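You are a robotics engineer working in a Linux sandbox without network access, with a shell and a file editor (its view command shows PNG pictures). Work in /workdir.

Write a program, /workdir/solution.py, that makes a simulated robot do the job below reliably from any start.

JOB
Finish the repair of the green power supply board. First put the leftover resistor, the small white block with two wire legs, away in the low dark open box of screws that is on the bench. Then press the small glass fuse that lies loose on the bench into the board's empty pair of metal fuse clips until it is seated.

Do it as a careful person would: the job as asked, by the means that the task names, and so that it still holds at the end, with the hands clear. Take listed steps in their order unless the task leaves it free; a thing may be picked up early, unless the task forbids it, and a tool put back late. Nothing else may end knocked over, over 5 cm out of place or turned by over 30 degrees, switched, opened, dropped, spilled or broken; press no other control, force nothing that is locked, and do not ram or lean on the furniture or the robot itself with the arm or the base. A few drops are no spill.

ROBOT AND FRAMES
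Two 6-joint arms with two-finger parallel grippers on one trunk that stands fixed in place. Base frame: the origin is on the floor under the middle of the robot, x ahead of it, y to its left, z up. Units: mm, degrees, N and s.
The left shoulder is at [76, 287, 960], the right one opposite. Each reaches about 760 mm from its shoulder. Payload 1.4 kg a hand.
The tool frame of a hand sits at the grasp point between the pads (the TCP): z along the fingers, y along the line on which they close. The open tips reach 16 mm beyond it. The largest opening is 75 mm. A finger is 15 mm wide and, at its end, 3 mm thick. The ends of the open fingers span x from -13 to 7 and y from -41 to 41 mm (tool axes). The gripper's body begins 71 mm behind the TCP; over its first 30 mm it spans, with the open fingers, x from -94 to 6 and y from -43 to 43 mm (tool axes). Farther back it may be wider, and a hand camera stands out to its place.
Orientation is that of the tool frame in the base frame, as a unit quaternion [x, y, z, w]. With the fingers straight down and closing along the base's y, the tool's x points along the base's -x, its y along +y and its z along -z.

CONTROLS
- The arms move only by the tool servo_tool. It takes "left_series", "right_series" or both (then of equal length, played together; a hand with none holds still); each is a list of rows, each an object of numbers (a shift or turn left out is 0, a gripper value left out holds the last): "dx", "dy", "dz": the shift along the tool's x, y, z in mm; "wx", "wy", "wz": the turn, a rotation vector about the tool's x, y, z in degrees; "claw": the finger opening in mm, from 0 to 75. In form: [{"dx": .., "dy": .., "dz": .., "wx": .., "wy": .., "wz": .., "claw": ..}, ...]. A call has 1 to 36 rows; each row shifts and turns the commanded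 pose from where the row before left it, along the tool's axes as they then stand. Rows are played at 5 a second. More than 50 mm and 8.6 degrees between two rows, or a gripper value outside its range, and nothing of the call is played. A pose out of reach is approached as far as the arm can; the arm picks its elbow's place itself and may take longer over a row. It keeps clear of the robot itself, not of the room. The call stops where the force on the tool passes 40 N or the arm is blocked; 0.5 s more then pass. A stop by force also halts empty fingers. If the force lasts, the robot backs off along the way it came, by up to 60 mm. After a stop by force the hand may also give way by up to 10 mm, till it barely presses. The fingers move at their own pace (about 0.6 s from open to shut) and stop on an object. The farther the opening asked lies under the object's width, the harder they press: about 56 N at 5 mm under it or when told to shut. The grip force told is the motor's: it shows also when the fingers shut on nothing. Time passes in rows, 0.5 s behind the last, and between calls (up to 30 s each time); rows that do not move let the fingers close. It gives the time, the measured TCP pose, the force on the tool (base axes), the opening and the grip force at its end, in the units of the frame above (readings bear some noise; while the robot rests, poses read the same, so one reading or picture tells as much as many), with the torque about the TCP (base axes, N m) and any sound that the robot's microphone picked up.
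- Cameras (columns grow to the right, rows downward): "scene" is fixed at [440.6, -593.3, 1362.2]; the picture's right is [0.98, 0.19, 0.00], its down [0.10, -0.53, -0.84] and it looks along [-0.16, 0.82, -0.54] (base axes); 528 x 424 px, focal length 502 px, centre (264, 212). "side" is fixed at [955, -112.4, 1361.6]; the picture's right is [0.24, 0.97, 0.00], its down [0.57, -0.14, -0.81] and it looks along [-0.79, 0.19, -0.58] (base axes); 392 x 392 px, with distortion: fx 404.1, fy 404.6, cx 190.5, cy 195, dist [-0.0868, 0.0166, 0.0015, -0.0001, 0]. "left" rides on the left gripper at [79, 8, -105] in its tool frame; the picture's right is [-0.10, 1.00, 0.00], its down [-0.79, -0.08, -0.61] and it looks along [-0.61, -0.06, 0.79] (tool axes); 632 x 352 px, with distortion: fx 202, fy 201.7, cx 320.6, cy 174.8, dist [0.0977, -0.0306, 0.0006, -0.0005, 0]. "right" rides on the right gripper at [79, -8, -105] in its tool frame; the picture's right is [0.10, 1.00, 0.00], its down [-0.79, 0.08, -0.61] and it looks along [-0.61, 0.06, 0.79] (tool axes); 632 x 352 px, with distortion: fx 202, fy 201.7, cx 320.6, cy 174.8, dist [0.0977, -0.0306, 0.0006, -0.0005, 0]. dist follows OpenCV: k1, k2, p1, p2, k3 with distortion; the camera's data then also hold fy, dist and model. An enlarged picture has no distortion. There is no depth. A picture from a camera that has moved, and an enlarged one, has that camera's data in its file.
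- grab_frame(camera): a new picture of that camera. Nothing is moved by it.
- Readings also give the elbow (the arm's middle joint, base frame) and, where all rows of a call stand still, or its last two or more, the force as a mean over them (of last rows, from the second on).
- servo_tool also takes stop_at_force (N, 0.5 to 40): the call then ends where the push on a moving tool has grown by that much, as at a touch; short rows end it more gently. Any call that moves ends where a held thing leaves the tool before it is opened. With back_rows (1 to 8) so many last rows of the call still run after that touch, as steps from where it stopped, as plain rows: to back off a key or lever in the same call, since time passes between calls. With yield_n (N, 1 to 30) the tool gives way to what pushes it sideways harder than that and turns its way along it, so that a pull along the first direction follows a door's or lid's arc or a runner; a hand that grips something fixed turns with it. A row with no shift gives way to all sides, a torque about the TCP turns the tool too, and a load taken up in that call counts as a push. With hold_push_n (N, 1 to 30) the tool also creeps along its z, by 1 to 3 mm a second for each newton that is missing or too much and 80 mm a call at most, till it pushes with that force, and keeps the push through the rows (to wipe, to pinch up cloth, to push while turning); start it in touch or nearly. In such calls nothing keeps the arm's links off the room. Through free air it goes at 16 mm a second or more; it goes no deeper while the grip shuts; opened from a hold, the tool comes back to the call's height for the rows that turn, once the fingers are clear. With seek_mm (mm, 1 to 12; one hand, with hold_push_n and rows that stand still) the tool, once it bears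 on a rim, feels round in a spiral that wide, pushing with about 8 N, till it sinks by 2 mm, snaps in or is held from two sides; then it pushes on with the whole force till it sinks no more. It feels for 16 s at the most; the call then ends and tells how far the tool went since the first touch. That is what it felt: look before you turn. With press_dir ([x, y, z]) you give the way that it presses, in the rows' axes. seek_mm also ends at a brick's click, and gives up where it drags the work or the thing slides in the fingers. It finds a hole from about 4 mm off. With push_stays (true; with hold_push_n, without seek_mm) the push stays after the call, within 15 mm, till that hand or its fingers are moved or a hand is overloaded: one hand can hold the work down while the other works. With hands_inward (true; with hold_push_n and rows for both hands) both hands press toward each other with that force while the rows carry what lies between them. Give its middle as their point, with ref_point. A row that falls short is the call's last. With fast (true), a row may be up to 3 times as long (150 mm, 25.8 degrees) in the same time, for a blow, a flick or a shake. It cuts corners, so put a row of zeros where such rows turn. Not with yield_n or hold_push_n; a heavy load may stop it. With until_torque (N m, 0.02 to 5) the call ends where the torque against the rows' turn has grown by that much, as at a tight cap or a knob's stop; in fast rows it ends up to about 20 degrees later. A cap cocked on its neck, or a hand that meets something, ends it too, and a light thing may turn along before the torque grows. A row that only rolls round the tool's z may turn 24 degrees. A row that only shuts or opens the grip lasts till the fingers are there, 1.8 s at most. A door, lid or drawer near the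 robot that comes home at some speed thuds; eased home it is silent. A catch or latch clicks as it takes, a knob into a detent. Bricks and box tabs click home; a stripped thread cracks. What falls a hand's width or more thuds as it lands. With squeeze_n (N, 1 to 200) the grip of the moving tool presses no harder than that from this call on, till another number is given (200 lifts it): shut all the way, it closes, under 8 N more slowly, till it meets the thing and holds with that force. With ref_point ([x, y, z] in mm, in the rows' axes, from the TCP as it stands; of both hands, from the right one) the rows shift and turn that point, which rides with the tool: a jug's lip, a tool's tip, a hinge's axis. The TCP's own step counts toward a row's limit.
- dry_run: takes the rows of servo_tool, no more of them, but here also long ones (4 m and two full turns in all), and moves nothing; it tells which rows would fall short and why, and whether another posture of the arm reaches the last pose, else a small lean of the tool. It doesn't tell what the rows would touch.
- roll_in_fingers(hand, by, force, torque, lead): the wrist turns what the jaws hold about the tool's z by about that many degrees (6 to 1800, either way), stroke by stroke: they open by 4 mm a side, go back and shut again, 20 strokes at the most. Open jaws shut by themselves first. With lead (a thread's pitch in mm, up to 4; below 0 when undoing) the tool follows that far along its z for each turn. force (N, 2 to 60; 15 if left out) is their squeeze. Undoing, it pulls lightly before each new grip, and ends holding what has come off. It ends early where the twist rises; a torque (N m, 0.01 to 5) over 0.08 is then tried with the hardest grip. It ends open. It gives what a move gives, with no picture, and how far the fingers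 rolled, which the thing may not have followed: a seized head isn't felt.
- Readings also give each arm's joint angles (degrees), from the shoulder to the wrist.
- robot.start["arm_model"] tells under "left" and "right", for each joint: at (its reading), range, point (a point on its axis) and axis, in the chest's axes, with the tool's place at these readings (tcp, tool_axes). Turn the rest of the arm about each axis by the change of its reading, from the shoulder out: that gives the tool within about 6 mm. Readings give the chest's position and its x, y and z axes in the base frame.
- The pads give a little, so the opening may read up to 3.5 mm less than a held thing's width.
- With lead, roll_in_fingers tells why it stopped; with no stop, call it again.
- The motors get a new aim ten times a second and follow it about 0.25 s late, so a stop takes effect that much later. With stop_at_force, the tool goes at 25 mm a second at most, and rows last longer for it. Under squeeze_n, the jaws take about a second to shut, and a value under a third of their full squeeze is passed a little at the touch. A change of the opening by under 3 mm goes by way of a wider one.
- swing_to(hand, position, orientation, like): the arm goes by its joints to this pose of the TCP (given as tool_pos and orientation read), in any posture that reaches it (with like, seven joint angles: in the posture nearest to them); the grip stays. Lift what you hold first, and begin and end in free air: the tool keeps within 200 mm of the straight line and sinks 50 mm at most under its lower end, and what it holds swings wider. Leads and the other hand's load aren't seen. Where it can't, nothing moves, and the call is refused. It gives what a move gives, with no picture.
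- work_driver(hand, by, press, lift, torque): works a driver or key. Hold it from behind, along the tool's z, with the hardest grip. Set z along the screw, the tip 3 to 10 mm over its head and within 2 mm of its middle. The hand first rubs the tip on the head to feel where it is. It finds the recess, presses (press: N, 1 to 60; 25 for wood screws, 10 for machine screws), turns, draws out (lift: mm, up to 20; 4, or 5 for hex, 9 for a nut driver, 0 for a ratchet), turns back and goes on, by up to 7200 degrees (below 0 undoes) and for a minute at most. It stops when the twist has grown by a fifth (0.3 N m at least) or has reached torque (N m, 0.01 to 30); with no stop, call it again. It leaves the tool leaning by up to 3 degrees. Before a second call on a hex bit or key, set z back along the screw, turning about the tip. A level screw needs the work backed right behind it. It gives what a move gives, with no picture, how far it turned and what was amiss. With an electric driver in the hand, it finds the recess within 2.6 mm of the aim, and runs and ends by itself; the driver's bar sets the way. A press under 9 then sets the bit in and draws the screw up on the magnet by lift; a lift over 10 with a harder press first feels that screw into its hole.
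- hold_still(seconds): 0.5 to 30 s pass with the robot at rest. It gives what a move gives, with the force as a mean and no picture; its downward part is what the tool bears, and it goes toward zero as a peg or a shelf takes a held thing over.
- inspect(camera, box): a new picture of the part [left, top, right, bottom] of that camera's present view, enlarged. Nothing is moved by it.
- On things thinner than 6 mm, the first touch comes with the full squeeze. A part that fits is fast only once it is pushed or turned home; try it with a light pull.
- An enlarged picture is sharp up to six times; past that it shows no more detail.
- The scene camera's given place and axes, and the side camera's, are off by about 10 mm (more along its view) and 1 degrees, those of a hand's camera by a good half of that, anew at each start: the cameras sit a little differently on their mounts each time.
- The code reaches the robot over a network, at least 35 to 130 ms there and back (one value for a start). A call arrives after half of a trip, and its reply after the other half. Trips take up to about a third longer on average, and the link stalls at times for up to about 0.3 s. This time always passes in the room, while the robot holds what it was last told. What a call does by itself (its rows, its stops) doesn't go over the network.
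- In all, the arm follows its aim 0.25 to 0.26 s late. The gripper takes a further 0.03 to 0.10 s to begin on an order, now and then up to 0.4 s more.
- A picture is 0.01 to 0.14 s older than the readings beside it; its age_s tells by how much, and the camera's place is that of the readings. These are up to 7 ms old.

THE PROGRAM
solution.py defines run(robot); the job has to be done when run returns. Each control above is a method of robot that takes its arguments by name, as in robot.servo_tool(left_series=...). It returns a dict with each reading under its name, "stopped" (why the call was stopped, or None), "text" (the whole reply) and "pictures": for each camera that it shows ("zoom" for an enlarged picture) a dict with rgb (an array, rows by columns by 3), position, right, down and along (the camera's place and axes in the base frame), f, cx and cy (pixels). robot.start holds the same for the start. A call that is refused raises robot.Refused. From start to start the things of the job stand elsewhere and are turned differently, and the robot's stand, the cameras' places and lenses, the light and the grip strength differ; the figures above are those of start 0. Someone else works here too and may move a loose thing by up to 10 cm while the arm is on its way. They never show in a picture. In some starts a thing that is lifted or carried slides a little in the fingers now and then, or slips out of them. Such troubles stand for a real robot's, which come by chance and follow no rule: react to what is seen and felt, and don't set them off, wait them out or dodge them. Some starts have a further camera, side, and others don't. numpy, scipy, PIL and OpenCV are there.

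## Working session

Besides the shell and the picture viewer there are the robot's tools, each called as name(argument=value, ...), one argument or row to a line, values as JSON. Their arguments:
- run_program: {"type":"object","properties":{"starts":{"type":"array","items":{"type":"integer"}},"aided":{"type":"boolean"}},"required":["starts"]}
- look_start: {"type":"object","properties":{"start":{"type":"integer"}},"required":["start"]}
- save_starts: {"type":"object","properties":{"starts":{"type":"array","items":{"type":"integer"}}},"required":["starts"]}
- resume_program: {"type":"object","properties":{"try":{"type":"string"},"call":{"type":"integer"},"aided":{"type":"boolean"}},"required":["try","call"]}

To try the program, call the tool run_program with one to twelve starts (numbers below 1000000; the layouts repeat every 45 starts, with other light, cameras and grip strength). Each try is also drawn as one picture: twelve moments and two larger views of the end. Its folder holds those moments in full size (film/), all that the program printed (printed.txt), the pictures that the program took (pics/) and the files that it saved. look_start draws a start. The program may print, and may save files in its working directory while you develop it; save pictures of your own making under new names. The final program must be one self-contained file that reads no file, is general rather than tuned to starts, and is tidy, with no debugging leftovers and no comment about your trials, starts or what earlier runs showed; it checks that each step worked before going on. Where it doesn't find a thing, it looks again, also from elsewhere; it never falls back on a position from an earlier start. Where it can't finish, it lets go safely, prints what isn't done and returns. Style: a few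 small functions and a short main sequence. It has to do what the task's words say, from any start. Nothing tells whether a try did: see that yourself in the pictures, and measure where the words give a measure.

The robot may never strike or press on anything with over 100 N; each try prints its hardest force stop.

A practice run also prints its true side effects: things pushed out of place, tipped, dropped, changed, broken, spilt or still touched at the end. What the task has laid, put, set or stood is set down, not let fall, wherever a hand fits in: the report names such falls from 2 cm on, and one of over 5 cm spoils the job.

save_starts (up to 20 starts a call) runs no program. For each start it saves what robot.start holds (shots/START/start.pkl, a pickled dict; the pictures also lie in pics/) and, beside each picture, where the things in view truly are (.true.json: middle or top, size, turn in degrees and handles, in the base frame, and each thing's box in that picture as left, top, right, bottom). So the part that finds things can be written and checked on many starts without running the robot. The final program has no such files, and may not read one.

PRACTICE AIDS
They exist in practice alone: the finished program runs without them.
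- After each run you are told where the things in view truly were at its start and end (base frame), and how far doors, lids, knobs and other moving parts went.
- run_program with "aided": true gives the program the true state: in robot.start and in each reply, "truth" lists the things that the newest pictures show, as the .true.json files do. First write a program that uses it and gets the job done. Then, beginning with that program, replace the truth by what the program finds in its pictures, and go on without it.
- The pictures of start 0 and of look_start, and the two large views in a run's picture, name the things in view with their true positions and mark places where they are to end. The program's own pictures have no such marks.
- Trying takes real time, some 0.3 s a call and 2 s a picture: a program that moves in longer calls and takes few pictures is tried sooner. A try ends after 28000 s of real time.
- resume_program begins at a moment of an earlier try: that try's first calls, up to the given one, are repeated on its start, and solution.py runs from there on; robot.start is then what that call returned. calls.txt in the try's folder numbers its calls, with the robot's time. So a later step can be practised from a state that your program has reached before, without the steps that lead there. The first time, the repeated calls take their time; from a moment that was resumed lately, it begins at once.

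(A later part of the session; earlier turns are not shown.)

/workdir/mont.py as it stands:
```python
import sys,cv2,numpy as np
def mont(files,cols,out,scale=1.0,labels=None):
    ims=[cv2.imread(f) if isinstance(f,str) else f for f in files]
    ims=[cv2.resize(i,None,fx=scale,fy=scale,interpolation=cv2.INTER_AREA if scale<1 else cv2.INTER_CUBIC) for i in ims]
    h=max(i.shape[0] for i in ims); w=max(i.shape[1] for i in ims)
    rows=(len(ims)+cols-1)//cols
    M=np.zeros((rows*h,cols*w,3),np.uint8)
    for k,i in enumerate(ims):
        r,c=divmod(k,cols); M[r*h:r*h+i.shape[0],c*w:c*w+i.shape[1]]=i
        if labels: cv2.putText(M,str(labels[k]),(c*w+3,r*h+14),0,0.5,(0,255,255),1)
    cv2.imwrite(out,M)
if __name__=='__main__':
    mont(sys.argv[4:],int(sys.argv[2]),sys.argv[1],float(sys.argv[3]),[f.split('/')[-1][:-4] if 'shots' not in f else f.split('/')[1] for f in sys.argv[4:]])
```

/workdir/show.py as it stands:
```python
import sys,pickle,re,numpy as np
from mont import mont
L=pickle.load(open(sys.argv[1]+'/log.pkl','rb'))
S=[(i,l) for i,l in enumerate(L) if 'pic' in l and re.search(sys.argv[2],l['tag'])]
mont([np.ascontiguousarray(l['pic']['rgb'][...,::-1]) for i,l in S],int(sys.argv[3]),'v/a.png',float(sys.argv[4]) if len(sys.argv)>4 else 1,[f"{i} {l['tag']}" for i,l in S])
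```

```bash
cd /workdir; cut -c1-330 runs/013_start0/trace.txt | grep -v '  look' | head -52; python show.py runs/013_start0 '^(run|inhand)' 4 .75
```

```text
  play t2.6 l 10 d [  7.2 287.   -6.8] got [  9.2 289.7  -6. ] tip [ 251.9  402.8 1000.8] F [ 3.  -0.5  1.8] w 75.0 None   
  play t6.0 r 14 d [ 154.4 -359.5 -122.6] got [ 154.3 -358.9 -119.2] tip [ 409.9 -429.5  888.4] F [-8.9  4.  -2.8] w 55.1 55   
cal 0.8815163740412714 [-9.3  2.8  7.6]
  play t8.6 r 9 d [-22.7 259.9  82.8] got [-20.8 261.3  79.6] tip [ 391.8 -168.5  966.8] F [ 0.4 -0.3 -0.9] w 75.0 75   
cand [ 439.9 -176.3  802.6] -94.28206084486256 0.45645645526136447
board [462. -84. 815.] [511.6 -51.8 821.6] 37.46227563039187 30 [-1.6 -2.5 -0. ]
  play t12.0 r 11 d [ 44.   -7.5 -93.5] got [ 44.1  -9.1 -85.3] tip [ 440.2 -177.9  880.8] F [3.2 0.8 2. ] w 15.8 16   
fuse [ 443.1 -184.9  792.8] 88.73075366611289 0.56 tool [45.5 -3.2 94.9]
  play t13.3 r 3 d [  4.1  -9.8 -65.1] got [  5.4 -10.  -67.1] tip [ 444.5 -188.   813.2] F [-0.6  0.2  2.3] w 15.8 None   
fuse [ 442.3 -190.5  793.2] 89.17901835017449 0.44 tool [17.4  1.4 33.7]
  play t14.3 r 1 d [  0.1  -5.2 -15. ] got [ -3.2  -4.3 -18.3] tip [ 438.7 -192.4  795.3] F [-2.1  0.3  0.5] w 15.8 None   
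fuse [ 441.7 -192.9  792.7] 89.66356714952332 0.40 tool [ 8.3 -4.  17.9]
  play t15.2 r 1 d [ 3.2 -3.7  2.8] got [ 3.5 -3.  -2.3] tip [ 441.8 -195.4  793. ] F [-2.1  1.2 -0.5] w 15.8 None   
fuse [ 442.2 -193.3  792.8] 89.60759332671529 0.42 tool [ 4.9 -1.5 16.8]
  play t16.3 r 1 d [ 1.  -1.   0.3] got [ 2.3 -2.   1.5] tip [ 443.6 -197.4  794.4] F [ 7.7  0.8 -1.4] w 15.8 None   
  play t18.2 r 7 d [0. 0. 0.] got [  3.9   0.  -12. ] tip [ 447.9 -197.4  782.4] F [-1.  -0.6  1.8] w 15.8 None {'hold_push_n': 3, 'press_dir': [0.34476621922034034, -0.058918381666278, 0.9368377011982059]}  
down [ 437.6 -194.8  790.2] 0.34 tool [2.2 9.8 9.4]
  play t20.5 r 6 d [0. 0. 0.] got [-1.4 -0.3  0.3] tip [ 445.5 -197.4  782.3] F [-0.1  0.4  2.9] w 0.0 0 {'squeeze_n': 20}  
  play t21.5 r 2 d [ 0.  0. 25.] got [-4.6 -1.5 13.5] tip [ 439.8 -199.1  795.7] F [-0.2  1.6 -1.7] w 0.0 None   
held [ 4.8 -3.8 16.1] [ 53.5   0.5 -20.4] 0.26 ([442.0, -180.0, 783.0], -88.0, 45) 34.8
  play t23.2 r 4 d [ 0.  0. 90.] got [ 1.3  0.1 90.5] tip [ 440.2 -198.8  886.1] F [-1.4  0.3 -2.5] w 0.0 None   
[((array([28.4, 47.7, 58.2, 52.4, 86.6, -8.4]), np.float64(4.131339172126996e-13)), np.float64(37.46227563039187)), ((array([  7.2,  70.6,  63.3,  83. ,   7. , 113. ]), np.float64(28.149685187816367)), np.float64(217.46227563039187))]
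  play t25.3 r 7 d [ 70.7 146.3   0.6] got [ 73.7 146.4  11.9] tip [514.9 -51.6 897.9] F [-11.2  -6.6  -2.9] w 0.0 None   
board n 28 fuse@board [ 12.2 -19.6  79.3] [-57.3  -0.1   0.8] tip [ 10.1 -15.9  78.6] tilt [-2.6 -1.5]
  play t26.6 r 3 d [-19.    9.7 -52. ] got [-18.5   8.  -63. ] tip [495.6 -43.7 834.8] F [6.6 3.1 1.3] w 0.0 None   
board n 22 fuse@board [ 1.9 -2.  15.4] [-57.2   0.7   3.3] tip [-0.2  1.8 14.8] tilt [-2.7 -1.6]
held [ 5.7 -2.1 16.5] [ 53.4   2.2 -20.7] 0.26 ([442.0, -180.0, 783.0], -88.0, 45) 35.5
  play t27.7 r 1 d [-1.3 -0.6 -0.8] got [-1.3 -0.3  1. ] tip [494.4 -43.6 835.6] F [10.9  4.8 -0.9] w 0.0 None   
board n 22 fuse@board [ 0.1  0.1 14.9] [-57.2   2.4   2.2] tip [-1.3  2.3 14.9] tilt [-2.7 -1.7]
held [ 5.2 -2.6 16.3] [ 52.7   2.4 -22.3] 0.24 ([442.0, -180.0, 783.0], -88.0, 45) 35.2
  play t29.9 r 7 d [0. 0. 0.] got [ 3.   2.  -9.6] tip [497.  -41.8 825.3] F [2.8 1.6 2.5] w 0.0 None {'hold_push_n': 4, 'press_dir': [0.3766971868172071, 0.0018233284903890641, 0.9263346614033284]}  
board n 19 fuse@board [ 3.8 -0.8  6. ] [-57.2   2.6   2.5] tip [2.  1.9 5.6] tilt [-2.5 -1.7]
held [ 5.9 -4.3 16.8] [ 54.1   2.6 -18.8] 0.30 ([442.0, -180.0, 783.0], -88.0, 45) 34.8
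  play t32.1 r 7 d [0. 0. 0.] got [ 0.1  0.  -1.1] tip [497.  -41.8 824.1] F [4.  2.5 8.3] w 0.0 None {'hold_push_n': 10, 'press_dir': [0.3971447704721612, 0.004116511014725401, 0.9177467437281815]}  
board n 19 fuse@board [ 3.4 -2.4  5.2] [-57.2   2.7  -1.5] tip [2.  1.9 5.6] tilt [-2.5 -1.7]
held [ 6.  -1.7 16.8] [ 53.6   0.2 -20.1] 0.29 ([442.0, -180.0, 783.0], -88.0, 45) 35.0
  play t33.6 r 3 d [0. 0. 0.] got [ 2.  -1.1 -4.7] tip [499.3 -42.7 819.4] F [1.1 0.1 5.6] w 10.0 9   
board n 18 fuse@board [ 4.  -3.   0.1] [-57.3   0.7  -0.4] tip [ 2.8 -1.3  0.4] tilt [-2.5 -1.8]
([442.0, -180.0, 783.0], -88.0, 45)
  play t34.6 r 1 d [ 0.  0. 20.] got [-5.5 -4.1  2. ] tip [493.3 -46.7 821.4] F [-3.5 -3.  -1.4] w 10.0 None   
  play t36.1 r 3 d [0. 0. 0.] got [-0.1  0.5  0. ] tip [493.2 -46.2 821.4] F [-2.4 -1.2 -1.5] w 13.9 14   
board n 21 fuse@board [-2.9 -1.2  1.1] [-57.3   0.8   1.3] tip [-4.   0.5  1.4] tilt [-2.6 -1.7]
([442.0, -180.0, 783.0], -88.0, 45)
  play t38.0 r 3 d [0. 0. 0.] got [ 0.2 -0.7  0.4] tip [493.3 -46.5 821.5] F [-1.6 -0.2  0. ] w 6.1 0   
  play t38.9 r 1 d [2.8 2.5 9.4] got [-0.7  1.   2.4] tip [492.4 -45.6 823.9] F [-8.9 -5.8 -4.9] w 6.1 None   
board n 20 fuse@board [-2.9 -1.6  1.2] [-57.3  -0.3   1.9] tip [-4.1  0.1  1.6] tilt [-3.5 -0.4]
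  play t39.8 r 1 d [2.8 2.3 9.6] got [0.5 1.  4.8] tip [492.6 -44.6 829.2] F [-9.7 -6.3 -5.2] w 6.1 None   
board n 20 fuse@board [-3.  -1.3  1.1] [-57.2  -0.5   2.9] tip [-4.2  0.3  1.7] tilt [-5.1  1.8]
  play t40.6 r 1 d [2.7 2.5 9.5] got [2.3 0.4 8.6] tip [494.5 -44.  837.8] F [-4.4 -3.6 -6.2] w 6.1 None   
board n 0 fuse@board [-0.8 -2.7  9.4] [-57.2  -0.5   3.2] tip [-2.  -1.1 10. ] tilt [-5.1  1.8]
  play t41.5 r 1 d [0.9 2.1 1.1] got [1.8 1.7 1.7] tip [495.9 -42.3 839.4] F [-7.  -4.9 -5.4] w 6.1 None   
board n 6 fuse@board [-5.5 -4.   5.6] [-57.2   2.4   1.9] tip [-6.7 -2.4  6.2] tilt [-4.5  3.4]
```

View /workdir/v/a.png

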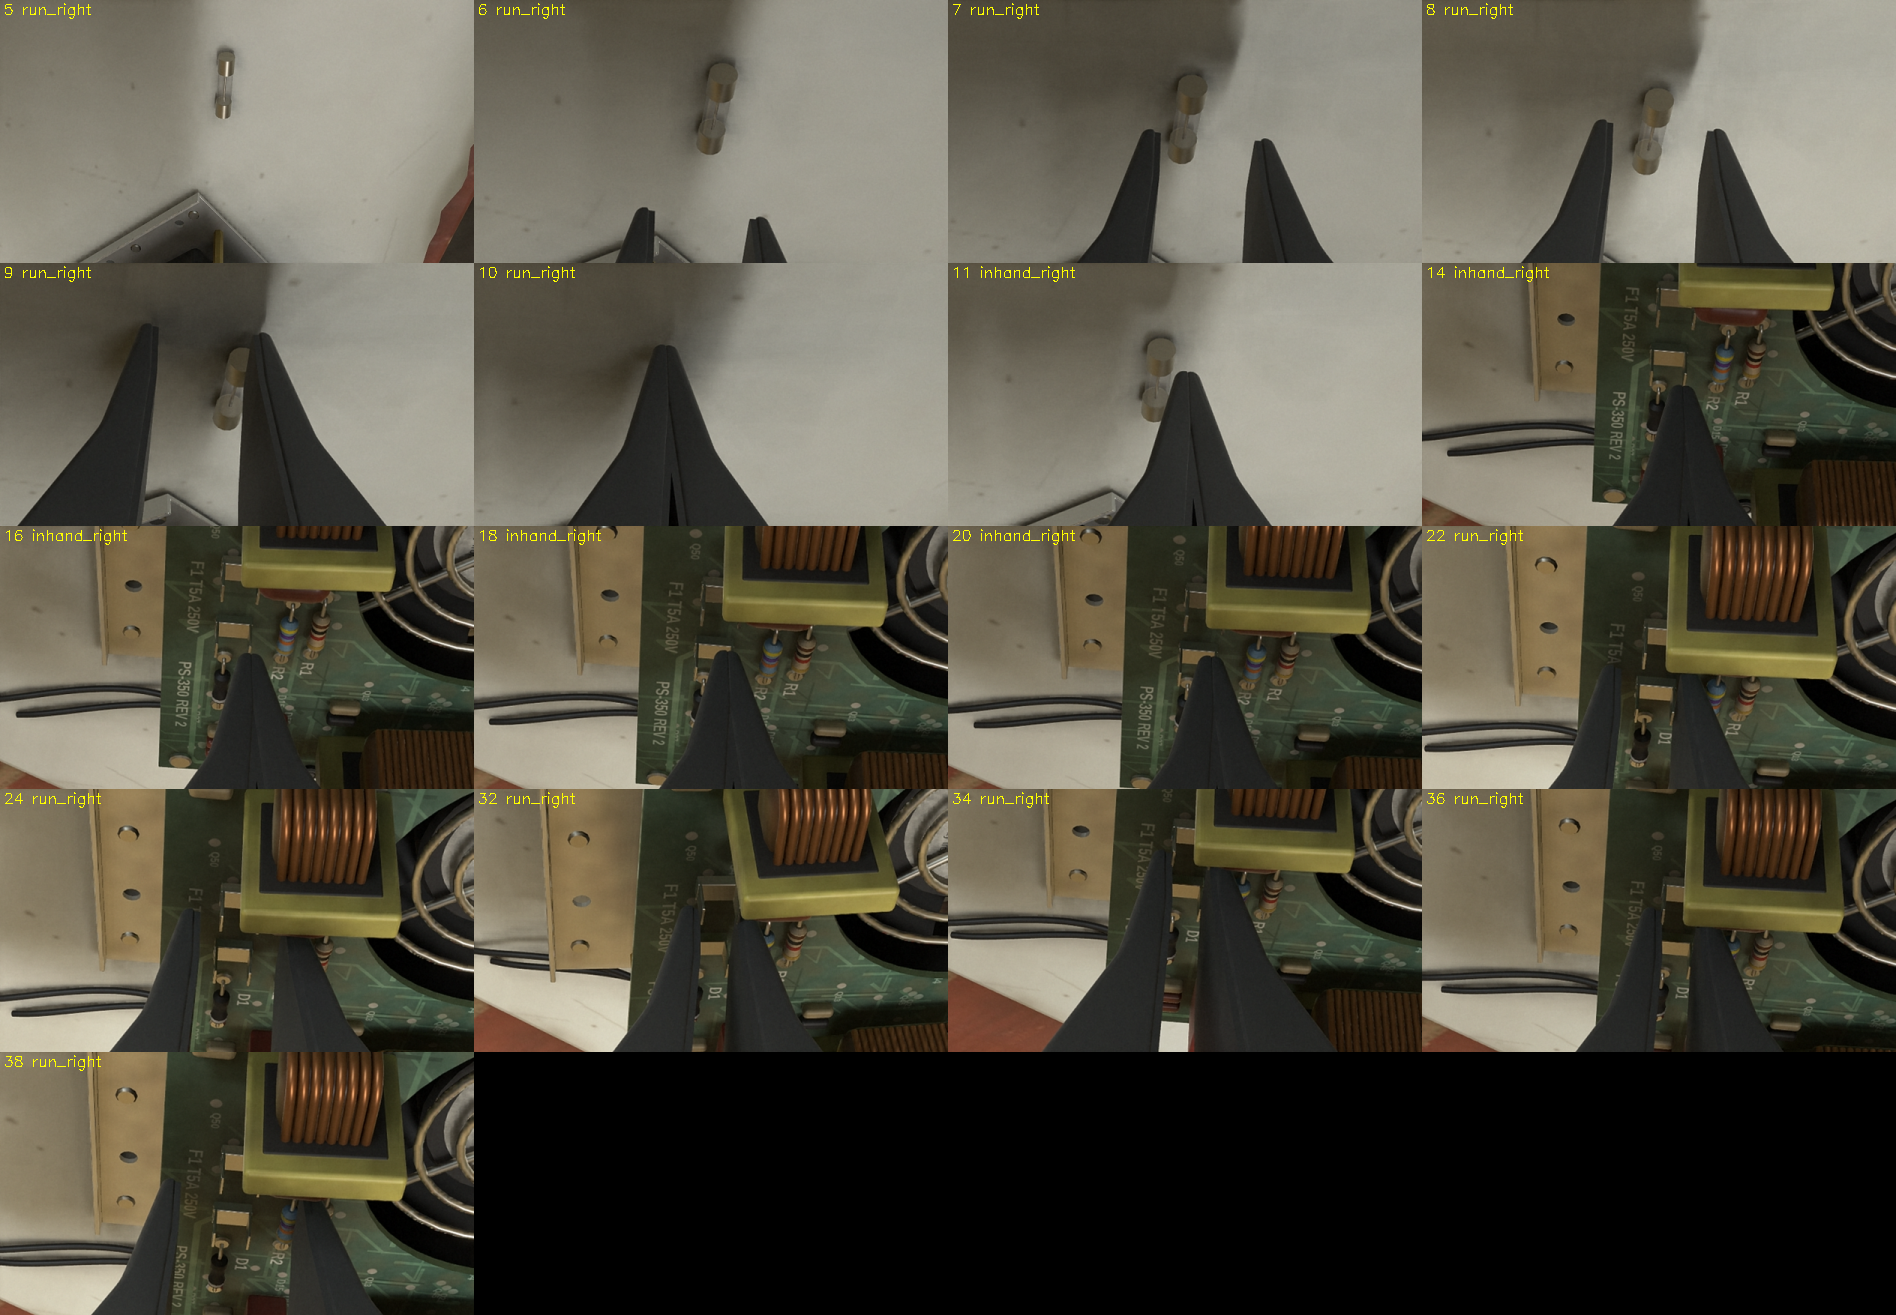

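```bash
cd /workdir; ls; cat build.sh; cat src/a_base.py src/b_vision.py
```

```text
ba.pkl
ba.py
ba2.py
build.sh
canon.pkl
canon.py
dots.npy
kin.py
lib0.py
mont.py
ortho.py
pics
runs
shots
show.py
show2.py
solution.py
src
start0
t2.py
t3.py
t4.py
t5.py
t6.py
t7.py
t8.py
t9.py
table.py
tv.py
tv2.py
tv3.py
tv4.py
v
vis0.py
wire.py
#!/bin/bash
# build.sh part... : solution.py = core + parts
cd /workdir; cat src/a_base.py src/b_vision.py src/c_board.py src/d_arm.py > solution.py
for p in "$@"; do cat src/$p.py >> solution.py; done
python -c "import solution" ; rm -f trace.txt
"""Put the leftover resistor into the box of screws, then seat the fuse in the board's clips.

Lengths are in mm, angles in degrees, poses are 4 x 4 matrices in the base frame. The arms'
readings are only roughly true, so each target is measured again from the hand that works on it.
"""
import cv2
import numpy as np
from numpy.linalg import inv, norm
from scipy.optimize import least_squares
from scipy.spatial import cKDTree
from scipy.spatial.transform import Rotation

BENCH = 780.0                       # height of the bench top
UP = np.array([0.0, 0.0, 1.0])
DOWN = np.diag([-1.0, 1.0, -1.0])   # fingers straight down, camera toward the robot
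TIP = np.array([7.0, 0.0, 16.0])    # between the pads' corners next to the camera (tool axes)
RANDOM = np.random.default_rng(0)


class Trouble(Exception):
    """A step did not work out."""


def turn(x=0.0, y=0.0, z=0.0):
    return Rotation.from_rotvec([x, y, z], degrees=True).as_matrix()


def angles(rotation):
    return Rotation.from_matrix(rotation).as_rotvec(degrees=True)


def frame(rotation=np.eye(3), place=(0, 0, 0)):
    pose = np.eye(4)
    pose[:3, :3], pose[:3, 3] = rotation, place
    return pose


def at(pose, points=(0, 0, 0)):
    return np.asarray(points, float) @ pose[:3, :3].T + pose[:3, 3]


def heading(pose):
    return np.degrees(np.arctan2(pose[1, 0], pose[0, 0]))


def unit(vectors):
    return vectors / norm(vectors, axis=-1, keepdims=True)


# ---------------------------------------------------------------- seeing
# A shape is a list of point pairs on a thing: (a, b, weight for "a is brighter than b",
# weight for "a differs from b"). It is placed where the picture agrees with it best.

def shape(pairs):
    a, b, brighter, differs = (np.array(column, np.float32) for column in zip(*pairs))
    total = np.abs(brighter).sum() + differs.clip(0).sum()
    return np.r_[a, b], brighter / total, differs / total


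def calm_ring(length, width, height):
    ring = [(length * np.cos(a), width * np.sin(a), height) for a in np.radians(range(0, 360, 10))]
    return [(a, b, 0, -1.5) for a, b in zip(ring, ring[1:] + ring[:1])]


def fuse_shape():
    pairs = []
    for d in (.35, .7):
        pairs += [((x * end, (2.6 + d) * side, 0), (x * end, (2.6 - d) * side, 0), .7, .2)
                  for x in (5.6, 6.9, 8.1, 9.4) for end in (-1, 1) for side in (-1, 1)]
        for a in np.radians([-58, -42, -20, 20, 42, 58]):
            y, z = 2.6 * np.sin(a), 2.6 * np.cos(a)
            pairs += [((x + e, y, z), (x - e, y, z), .7, .3) for x, e in ((5, -d), (-5, d), (-10, -d))]
            pairs += [((10 + d, y, -z), (10 - d, y, -z), .7, .2), ((10 + d, y, z), (10 - d, y, z), 0, .4)]
    return pairs


def resistor_shape():
    pairs = []
    for side in (-1, 1):
        for x in np.linspace(-9, 9, 10):
            pairs += [((x, 3.6 * side, 4.5), (x, 1.0 * side, 4.5), 1, 0),
                      ((x, 3.9 * side, 4.5), (x, 5.6 * side, 4.5), .3, .5)]
        pairs += [((10.2 * side, y, 4.5), (11.8 * side, y, 4.5), .3, .5) for y in (-3.8, -2.6, 2.6, 3.8)]
        pairs += [((x * side, 0, 0), (x * side, y, 0), 0, .7) for x in range(16, 27, 2) for y in (-1.5, 1.5)]
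    pairs += [((x, 3.8, 4.5), (x, -3.8, 4.5), 0, -2) for x in range(-9, 10, 2)]
    pairs += [((x * end, 2.5, 0), (x * end, -2.5, 0), 0, -2) for x in range(18, 31, 3) for end in (-1, 1)]
    return pairs + calm_ring(33, 16, -4.5)


def box_shape():
    """The thin pale rim round the dark opening, and the dark walls on the bench."""
    pairs = []
    for side in (-1, 1):
        rim = [(x, 28 * side, 0, side) for x in np.linspace(-42, 42, 9)]
        rim += [(51.5 * side, y, side, 0) for y in np.linspace(-22, 22, 9)]
        for x, y, u, v in rim:
            pairs += [((x + a * u, y + a * v, z), (x + b * u, y + b * v, z), weight, 0) for a, b, z, weight in (
                (0, -2.5, 0, 1), (1.2, -1.5, 0, .6), (25, -8, 0, .3), (10, -3, -52, .3), (35, -8, -48, .3))]
    return pairs


def finger_shape(opening):
    """The outline of both dark fingertips against the bench, about TIP."""
    outline = [((0, y, z), UP) for y, z in ((.3, -.85), (.7, -.8), (1.9, 0), (2.3, 0))]
    outline += [((x, 0, -.9), (0, -1, 0)) for x in (-.5, -2, -4, -6, -8, -10)]
    outline += [((0, 2.9 - .172 * z, z), (0, 1, 0)) for z in (-2, -4, -7, -10, -13, -17)]
    return [((point + np.multiply(out, gap) + (0, opening / 2, 0)) * (1, side, 1),
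             (point - np.multiply(out, min(gap, 1)) + (0, opening / 2, 0)) * (1, side, 1), 1, 0)
            for point, out in outline for side in (-1, 1) for gap in (.25, 2.5)]


FUSE, BARE_FUSE = shape(fuse_shape() + calm_ring(15, 7.5, 0)), shape(fuse_shape())
RESISTOR, BOX = shape(resistor_shape()), shape(box_shape())


class View:
    """An enlarged picture from a hand camera."""

    def __init__(self, picture, camera):
        self.rgb = picture['rgb'].astype(np.float32)
        self.red, green, self.blue = (np.log(blur(channel, .8) + 8) for channel in cv2.split(self.rgb))
        black = green < cv2.morphologyEx(green, cv2.MORPH_CLOSE, np.ones((31, 31))) - .85
        self.blue[cv2.dilate(np.uint8(black), np.ones((7, 7))) > 0] = np.nan
        self.lens = np.array([[picture['f'], 0, picture['cx'] - .5], [0, picture['f'], picture['cy'] - .5], [0, 0, 1]])
        self.camera, self.eye = camera, at(camera)
        self.matrix = self.lens @ inv(camera)[:3]

    def flat(self, plane, size, scale):
        """The picture laid onto a plane around its origin, and the map from its pixels to ours."""
        grid = [[1 / scale, 0, -size[0] / 2], [0, 1 / scale, -size[1] / 2], [0, 0, 1]]
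        warp = (self.matrix @ plane)[:, [0, 1, 3]] @ grid
        return cv2.warpPerspective(self.rgb, warp, (int(size[0] * scale), int(size[1] * scale)),
                                   flags=cv2.INTER_LINEAR | cv2.WARP_INVERSE_MAP), warp

    def agreement(self, model, rotations, places):
        (points, brighter, differs), image = model, self.red
        if model is FUSE or model is BARE_FUSE:     # a cylinder shows the same side from all round
            axis, toward, image = rotations[..., 0], self.eye - places, self.blue
            axis = axis * np.sign((axis * toward).sum(1, keepdims=True))
            across = unit(np.cross(toward, axis))
            rotations = np.stack([axis, across, np.cross(axis, across)], -1)
        seen = (self.matrix[:, :3] @ rotations).astype(np.float32) @ points.T
        seen += ((places - self.eye) @ self.matrix[:, :3].T)[..., None]
        shade = cv2.remap(image, seen[:, 0] / seen[:, 2], seen[:, 1] / seen[:, 2], cv2.INTER_LINEAR,
                          borderValue=np.nan)
        step = np.nan_to_num(shade[:, :len(brighter)] - shade[:, len(brighter):])
        step /= np.abs(step) + .12
        return step @ brighter + step ** 2 @ differs

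    def fit(self, model, guess, across, depth, turns):
        """The best pose of a shape within these spreads about a guess, and how well it agrees."""
        ray = unit(at(guess) - self.eye)
        side = unit(np.cross(ray, self.camera[:3, 1]))
        spread = np.r_[across, across, depth, turns]

        def poses(trials):
            turned = Rotation.from_euler('xyz', trials[:, 3:] * spread[3:], degrees=True).as_matrix()
            return guess[:3, :3] @ turned, at(guess) + trials[:, :3] * spread[:3] @ [side, np.cross(ray, side), ray]

        trials = RANDOM.uniform(-1, 1, (6000, 6))
        for shrink in np.geomspace(.3, .01, 12):
            marks = self.agreement(model, *poses(trials)) - .01 * (trials[:, 2:5] ** 2).sum(1)
            best = trials[np.argsort(-marks)[:25]]
            first, second, third = best[RANDOM.integers(25, size=(3, 500))]
            trials = np.r_[best, first + .5 * (second - third) + RANDOM.normal(0, shrink, (500, 6))].clip(-1.2, 1.2)
        rotations, places = poses(best[:1])
        return frame(rotations[0], places[0]), marks.max()


def spots(view, height, measure, count):
    """The places at this height over the work area where a measure of the picture peaks."""
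    plane, size = frame(place=(450, 0, height)), (400, 1000)
    image, _ = view.flat(plane, size, 1)
    inside = cv2.erode(np.uint8(image.sum(2) > 0), np.ones((5, 5)))
    white = np.percentile(image[inside > 0], 90, axis=0)
    marks = measure(*(image / white).transpose(2, 0, 1), inside) * inside
    y, x = np.nonzero((marks == cv2.dilate(marks, np.ones((21, 21)))) & (marks > 0))
    return [at(plane, (x[i] - size[0] / 2, y[i] - size[1] / 2, 0)) for i in np.argsort(-marks[y, x])[:count]]


def blur(image, sigma):
    return cv2.GaussianBlur(np.float32(image), (0, 0), sigma)


def lone_speck(red, green, blue, inside):
    """Fine detail on the pale bench, away from anything big that is dark or coloured."""
    dark = green < np.maximum(.38, .55 * cv2.morphologyEx(green, cv2.MORPH_CLOSE, np.ones((9, 9))))
    _, labels, sizes, _ = cv2.connectedComponentsWithStats(np.uint8(dark | (red > 1.3 * green) | (green > 1.15 * red)))
    clutter = np.uint8((sizes[:, 2:4].max(1) > 36)[labels] & (labels > 0))
    free = 1 - cv2.dilate(cv2.morphologyEx(clutter, cv2.MORPH_CLOSE, np.ones((11, 11))), np.ones((5, 5)))
    shade = np.log(blue + .04)
    busy = np.abs(blur(shade, .7) - blur(shade, 2)) * free
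    return free * (blur(busy, 5) - 1.5 * blur(busy, 14)) * blur(free, 20) ** 4


def dark_patch(red, green, blue, inside):
    """A grey-black area about as big as the box."""
    dark = (green < .55) & (red < 1.25 * green) & (green < 1.12 * red) & (inside > 0)
    return blur(dark, 22) - .7 * blur(dark, 60) - .1
```

```bash
cd /workdir; cat src/c_board.py src/d_arm.py src/hooks.py src/x2.py
```

```text
# The pale solder dots of the circuit board. Origin: between the clips on the board's face; x along the fuse.
DOTS = np.array([
    (-69.01, 37.78), (-67.37, 8.94), (-65.59, 41.50), (-64.01, 7.64), (-61.47, 6.22), (-58.21, 41.44),
    (-53.56, 41.05), (-51.36, 3.81), (-45.99, 34.40), (-45.70, 32.06), (-44.92, -5.70), (-44.60, 67.30),
    (-43.28, 99.27), (-42.27, 81.76), (-38.54, 18.47), (-38.24, 99.28), (-37.96, 83.41), (-37.93, 30.43),
    (-24.98, 103.16), (-23.62, 107.62), (-18.95, -5.12), (-18.50, 18.49), (-11.18, 88.06), (-8.39, 13.06),
    (-4.01, 98.60), (-3.14, -3.57), (6.34, 19.24), (13.49, 85.17), (14.38, 79.29), (23.40, 28.85),
    (25.37, 42.99), (25.84, 6.38), (27.44, 11.98), (27.89, 37.60), (28.56, 92.16), (28.74, 68.09),
    (29.80, 107.14), (30.49, -2.76), (31.22, 97.99), (32.56, 65.22), (33.10, 72.69), (33.37, 14.04),
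    (40.08, 23.12)])
BOARD_MIDDLE = frame(place=(-14, 52, 0))
BOARD_HEIGHT = BENCH + 35


def mapped(warp, points):
    return cv2.perspectiveTransform(np.array(points, float).reshape(1, -1, 2), warp)[0]


def round_dots(view, plane, size):
    """The pixels of small pale discs on a plane."""
    image, warp = view.flat(plane, size, 5)
    shade = blur(np.log(image[..., 0] + 8), .8)
    disc = np.float32(5.25 - np.hypot(*np.mgrid[-8:9, -8:9])).clip(0, 1)
    like = np.pad(cv2.matchTemplate(shade, disc, cv2.TM_CCOEFF_NORMED), 8)
    y, x = np.nonzero((like == cv2.dilate(like, np.ones((7, 7)))) & (like > .7) & (blur(shade, 2) - blur(shade, 6) > .06))
    peaks = [p + (before - after) / (2 * (before + after) - 4 * like[y, x] - 1e-9) for p, before, after in (
        (x, like[y, x - 1], like[y, x + 1]), (y, like[y - 1, x], like[y + 1, x]))]
    return mapped(warp, np.transpose(peaks)[np.argsort(-like[y, x])[:90]]) if len(x) else np.zeros((0, 2))


def match_dots(seen, most_turn, most_shift):
    """Which of DOTS are which of the seen points, by the similarity that explains most of them."""
    known, found = DOTS @ [1, 1j], seen @ [1, 1j]
    i, j = np.nonzero(np.triu(abs(abs(known[:, None] - known) - 27) < 17))
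    k, m = np.nonzero(abs(abs(found[:, None] - found) - 29) < 20)
    factors = (found[m] - found[k]) / (known[j] - known[i])[:, None]
    u, v = np.nonzero((abs(abs(factors) - 1) < .08) & (abs(np.angle(factors, deg=True)) <= most_turn))
    shifts = found[k[v]] - factors[u, v] * known[i[u]]
    placed = (factors[u, v, None] * known + shifts[:, None])[abs(shifts) < most_shift]
    if not len(placed):
        return [], []
    gaps, nearest = cKDTree(seen).query(np.dstack([placed.real, placed.imag]), distance_upper_bound=1.5)
    best = (1 - (gaps / 1.5) ** 2).clip(0).sum(1).argmax()
    return np.nonzero(gaps[best] < 1.5)[0], nearest[best][gaps[best] < 1.5]


def fit_board(view, guess, most_turn=10, most_shift=25):
    """The pose of the clips from the board's dots, and how many dots agree with it."""
    board, size = guess, (175, 155) if most_turn < 90 else (240, 240)
    for _ in range(2):
        pixels = round_dots(view, board @ BOARD_MIDDLE, size)
        if len(pixels) < 6:
            return guess, 0
        i, j = match_dots(mapped(inv((view.matrix @ board)[:, [0, 1, 3]]), pixels), most_turn, most_shift)
        for gate in (1.5, 1, .6, .35):
            if len(i) < 6:
                return guess, 0
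            _, spin, shift = cv2.solvePnP(np.c_[DOTS[i], np.zeros(len(i))], pixels[j], view.lens, None,
                                          flags=cv2.SOLVEPNP_SQPNP)
            spin, shift = cv2.solvePnPRefineLM(np.c_[DOTS[i], np.zeros(len(i))], pixels[j], view.lens, None, spin, shift)
            board = view.camera @ frame(cv2.Rodrigues(spin)[0], shift.ravel())
            seen = mapped(inv((view.matrix @ board)[:, [0, 1, 3]]), pixels)
            i, j = np.nonzero(norm(DOTS[:, None] - seen, axis=2) < gate)
        if board[2, 2] < .97:
            return guess, 0
        most_turn, most_shift, size = 3, 3, (175, 155)
    return board, len(i)


def green_patch(red, green, blue, inside):
    return blur(green > 1.2 * red + .01, 30) - .05


# ---------------------------------------------------------------- moving

def told_camera(picture):
    axes = Rotation.from_matrix(np.transpose([picture[key] for key in ('right', 'down', 'along')]))
    return frame(axes.as_matrix(), picture['position'])


class Arm:
    JOINTS = [0, 1, 3, 4, 5, 6]

    def __init__(self, robot, side):
        self.robot, self.side = robot, side
        self.model = {key: np.array(value, float) for key, value in robot.start['arm_model'][side].items()}
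        self.chest = np.array(robot.start['chest position'])
        self.picture = robot.start['pictures'][side]
        self.read(robot.start)
        self.told_mount = self.mount = inv(self.pose) @ told_camera(self.picture)

    def read(self, reply):
        self.pose = frame(Rotation.from_quat(reply[self.side + '_orientation']).as_matrix(),
                          reply[self.side + '_tool_pos'])
        self.joints = np.array(reply[self.side + '_joint angles'])[self.JOINTS]
        self.opening = reply[self.side + '_opening']
        return reply

    def look(self, point, zoom):
        """An enlarged picture about a point."""
        picture = self.picture
        lens = np.array([[picture['f'], 0, picture['cx']], [0, picture['f'], picture['cy']], [0, 0, 1]])
        ray = at(inv(self.pose @ self.mount), point)
        ray[2] = max(ray[2], .6 * norm(ray[:2]))
        middle = cv2.projectPoints(ray[None], np.zeros(3), np.zeros(3), lens, np.array(picture['dist']))[0].ravel()
        size = np.array(picture['rgb'].shape[1::-1])
        half = size / zoom / 2
        middle = middle.clip(half, size - half)
        reply = self.robot.inspect(camera=self.side, box=np.r_[middle - half, middle + half].tolist())
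        self.pose = told_camera(reply['pictures']['zoom']) @ inv(self.told_mount)
        return View(reply['pictures']['zoom'], self.pose @ self.mount)

    def forward(self, joints):
        """The tool's pose at these joint angles."""
        model = self.model
        rotation, place = model['tool_axes'].T, model['tcp']
        for i, angle in reversed(list(zip(self.JOINTS, joints))):
            swing = cv2.Rodrigues(unit(model['axis'][i]) * np.radians(angle - model['at'][i]))[0]
            rotation, place = swing @ rotation, swing @ (place - model['point'][i]) + model['point'][i]
        return frame(rotation, place + self.chest)

    def solve(self, place, yaw, lean, point=TIP, lean_weight=.02, roll_weight=.03):
        """Joints that put a point of the hand at a place, as near as they can to a heading and lean."""
        def misfit(joints):
            pose = self.forward(joints)
            facing = turn(z=-yaw) @ pose[:3, :3] @ DOWN
            roll, pitch, twist = Rotation.from_matrix(facing).as_euler('XYZ', degrees=True)
            return np.r_[at(pose, point) - place, roll_weight * roll, lean_weight * (pitch + lean), twist]

        low, high = self.model['range'][self.JOINTS].T
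        swivel = np.degrees(np.arctan2(*(place - self.model['point'][0])[1::-1]))
        wrist, sense = np.clip((swivel - yaw + 180) % 360 - 180, -100, 100), self.model['axis'][0, 2]
        result = least_squares(misfit, [sense * swivel, 50, 50, 65, 90, sense * wrist], bounds=(low + 5, high - 5),
                               max_nfev=40)
        return result.x, norm(result.fun)

    def play(self, poses, claw=None, **options):
        rows = []
        for before, after in zip([self.pose] + poses, poses):
            step = inv(before) @ after
            rows.append(dict(zip(('dx', 'dy', 'dz', 'wx', 'wy', 'wz'), map(float, np.r_[at(step), angles(step[:3, :3])]))))
            if claw is not None:
                rows[-1]['claw'] = claw
        for first in range(0, len(rows), 36):
            reply = self.read(self.robot.servo_tool(**{self.side + '_series': rows[first:first + 36]}, **options))
            if reply['stopped']:
                break
        return reply

    def move(self, goal, pace=25, **options):
        """Go straight to a pose, pace mm a row."""
        shift, spin = at(goal) - at(self.pose), angles(goal[:3, :3] @ self.pose[:3, :3].T)
        count = int(max(norm(shift) / pace, norm(spin) / 6)) + 1
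        return self.play([frame(turn(*spin * part) @ self.pose[:3, :3], at(self.pose) + shift * part)
                          for part in np.linspace(0, 1, count + 1)[1:]], **options)

    def shift(self, offset, **options):
        return self.move(frame(place=offset) @ self.pose, **options)

    def travel(self, joints, **options):
        """Go to a posture joint by joint, never lower than its lower end."""
        goal = self.forward(joints)
        for count in range(1, 80):
            poses = [self.forward(step) for step in np.linspace(self.joints, joints, count + 1)[1:]]
            for pose in poses:
                pose[2, 3] = max(pose[2, 3], min(goal[2, 3], self.pose[2, 3]))
            steps = [inv(before) @ after for before, after in zip([self.pose] + poses, poses)]
            if all(norm(at(step)) < 35 and norm(angles(step[:3, :3])) < 8 for step in steps):
                break
        return self.play(poses, **options)


import pickle, sys, time
np.set_printoptions(precision=1, suppress=True, linewidth=200)
LOG=[];TRUTH={};TAG=['']
_out=open('trace.txt','w')
def say(*a):
    print(*a,file=_out,flush=True)
def save():
    pickle.dump(LOG,open('log.pkl','wb'))
_read=Arm.read
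def read(self,reply):
    self.reply=reply;self.F=np.array(reply[self.side+'_ft_force'])
    for t in reply.get('truth') or []: TRUTH[t['name']]=t
    return _read(self,reply)
Arm.read=read
class Spy:
    def __init__(s,r): s.r=r
    def __getattr__(s,n): return getattr(s.r,n)
    def inspect(s,**k): s.last=s.r.inspect(**k);return s.last
_look=Arm.look
def look(self,point,zoom):
    if not isinstance(self.robot,Spy): self.robot=Spy(self.robot)
    v=_look(self,point,zoom);r=self.robot.last
    for t in r.get('truth') or []: TRUTH[t['name']]=t
    LOG.append(dict(tag=sys._getframe(1).f_code.co_name+'_'+self.side+TAG[0],cam=self.side,pic=r['pictures']['zoom'],pose=self.pose,camera=v.camera,w=self.opening,truth=r.get('truth'),zoom=zoom,point=point,clock=self.reply['clock']))
    say('  look',len(LOG)-1,LOG[-1]['tag'],np.array(point),zoom)
    return v
Arm.look=look
_play=Arm.play
def play(self,poses,claw=None,**o):
    p0=at(self.pose);r=_play(self,poses,claw,**o)
    extra=[l for l in r['text'].split('\n') if not l.startswith(('left_','right_','chest','clock','truth')) and 'joints allow' not in l and l.strip()]
    say('  play t%.1f'%r['clock'],self.side[0],len(poses),'d',at(poses[-1])-p0,'got',at(self.pose)-p0,'tip',at(self.pose,TIP),'F',self.F,'w',self.opening,claw,o or '',r['stopped'] or '',' '.join(extra)[:300])
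    return r
Arm.play=play
def calibrate(arm):
    out = 1 if arm.side == 'left' else -1
    for y in (430, 330, 500):
        arm.travel(arm.solve(np.array([410, out*y, 885.]), 0, 0)[0], claw=55)
        view = arm.look(at(arm.pose, TIP), 5)
        model = shape(finger_shape(arm.opening))
        tips, mark = view.fit(model, arm.pose @ frame(place=TIP), 16, 22, (0, 0, 2))
        tips, mark = view.fit(model, tips, 1, 2, (0, 0, 1))
        say('cal', mark, at(inv(arm.pose)@tips)-TIP)
        if mark > .78:
            arm.mount = frame(place=TIP) @ inv(tips) @ view.camera
            return
    raise Trouble('cal')

def locate(arm, model, y):
    arm.travel(arm.solve(np.array([390, y, 970.]), 0, 10)[0], claw=75)
    wide = arm.look((440, y, BENCH), 2)
    height = BENCH + (2.6 if model is FUSE else 4.5)
    best=(None,0)
    for spot in spots(wide, height, lone_speck, 4):
        view = arm.look(spot, 6)
        thing, mark = view.fit(model, frame(place=spot), 9, 25, (0, 5, 90))
        say('cand', at(thing), heading(thing), mark)
        if mark>best[1]: best=(thing,mark)
        if mark > .45: break
    return best[0]

def board_find(arm):
    wide = arm.look((470, -40, BOARD_HEIGHT), 1.5)
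    spot = spots(wide, BOARD_HEIGHT, green_patch, 1)[0]
    view = arm.look(spot, 3.5)
    board, n = fit_board(view, frame(place=spot) @ inv(BOARD_MIDDLE), 180, 150)
    say('board', spot, at(board), heading(board), n, angles(turn(z=-heading(board))@board[:3,:3]))
    return board

def near(yaw, ref): return ref + (yaw - ref + 90) % 180 - 90
def press(arm, force, seconds, **o):
    return arm.play([arm.pose]*int(5*seconds), hold_push_n=force, press_dir=[float(v) for v in -arm.pose[2,:3]], **o)
def tf():
    t=TRUTH.get('glass fuse');return t and (t['centre'],t['yaw'],t['tilt'])
def run(robot):
  try:
    LEAN=22
    A=Arm(robot,'right');L=Arm(robot,'left')
    L.travel(L.solve(np.array([250,400,1000.]),0,0)[0])
    if A.pose[2,3]<950: A.shift((-60,0,70))
    calibrate(A)
    fuse=locate(A,FUSE,-170)
    board=board_find(A)
    yaw=near(heading(fuse),90)
    def goal(h):
        return A.forward(A.solve(at(fuse)+turn(z=yaw)@(-3,0,h-2.6),yaw,LEAN)[0])
    A.travel(A.solve(at(fuse)+(0,0,70),yaw,LEAN)[0],claw=16)
    for h,z,r in ((25,4,20),(8,6,8),(8,6,4),(0,6,4)):
        view=A.look(at(fuse),z)
        fuse,mark=view.fit(FUSE,fuse,r,r,(0,4,10));yaw=near(heading(fuse),yaw)
        say('fuse',at(fuse),yaw,'%.2f'%mark,'tool',at(inv(A.pose)@fuse))
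        if h: A.move(goal(h))
    A.move(goal(3));press(A,3,1.5)
    view=A.look(at(fuse),6)
    fuse,mark=view.fit(BARE_FUSE,fuse,4,4,(0,4,10));say('down',at(fuse),'%.2f'%mark,'tool',at(inv(A.pose)@fuse))
    A.play([A.pose]*6,claw=0,squeeze_n=20)
    A.look(at(fuse),6)
    A.shift((0,0,25));
    held=frame(turn(y=LEAN),TIP+turn(y=LEAN)@(-3,0,-2.6))
    def inhand():
        nonlocal held
        view=A.look(at(A.pose@held),6)
        f,mark=view.fit(BARE_FUSE,A.pose@held,3,0,(0,6,2));held=inv(A.pose)@f
        say('held',at(held),held[:3,0]*57.3,'%.2f'%mark,tf(),A.reply['right_grasp_force'])
    inhand()
    A.shift((0,0,90))
    opts=[(A.solve(at(board)+(0,0,50),heading(board)+f,LEAN),heading(board)+f) for f in (0,180)];say(opts)
    (q,e),yaw=min(opts,key=lambda o:o[0][1]+abs(o[0][0][5])/300)
    A.travel(A.solve(at(board)+(0,0,65),yaw,LEAN)[0])
    def see(r=25):
        nonlocal board,yaw
        view=A.look(at(board,(0,22,0)),2.2)
        board,n=fit_board(view,board,10,r);yaw=near(heading(board),yaw)
        say('board n',n,'fuse@board',at(inv(board)@A.pose@held),(inv(board)@A.pose@held)[:3,0]*57.3,'tip',at(inv(board)@A.pose,TIP),'tilt',board[:2,2]*57.3)
    def over(h,point):
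        P=at(board,(0,0,h));return A.forward(A.solve(P,yaw,LEAN,point)[0])
    see(40);A.move(over(28,at(held)));see();inhand()
    A.move(over(14,at(held)));see()
    for k in range(8):
        e=at(inv(board)@A.pose@held)
        if abs(e[0])<.8 and abs(e[1])<.5 and e[2]<16: break
        A.shift(at(board,(0,0,13))-at(A.pose@held));see()
    inhand()
    press(A,4,1.5);see();inhand()
    press(A,10,1.5);see();inhand()
    A.play([A.pose]*3,claw=9);see();A.look(at(board),6);say(tf())
    A.shift((0,0,20));A.play([A.pose]*3,claw=14);see();A.look(at(board),6);say(tf())
    A.play([A.pose]*3,claw=0)
    for k in range(6):
        e=at(inv(board)@A.pose,TIP)
        if abs(e[0])<1.5 and abs(e[1])<.6 and e[2]<13: break
        A.shift(at(board,(0,0,11))-at(A.pose,TIP));see()
    for f in (4,10,18):
        press(A,f,1.5);see();A.look(at(board),6);say(tf())
    A.shift((0,0,25));A.play([A.pose]*3,claw=20);see();A.look(at(board),6);say(tf())
    A.shift((0,0,40))
  finally: save()
```

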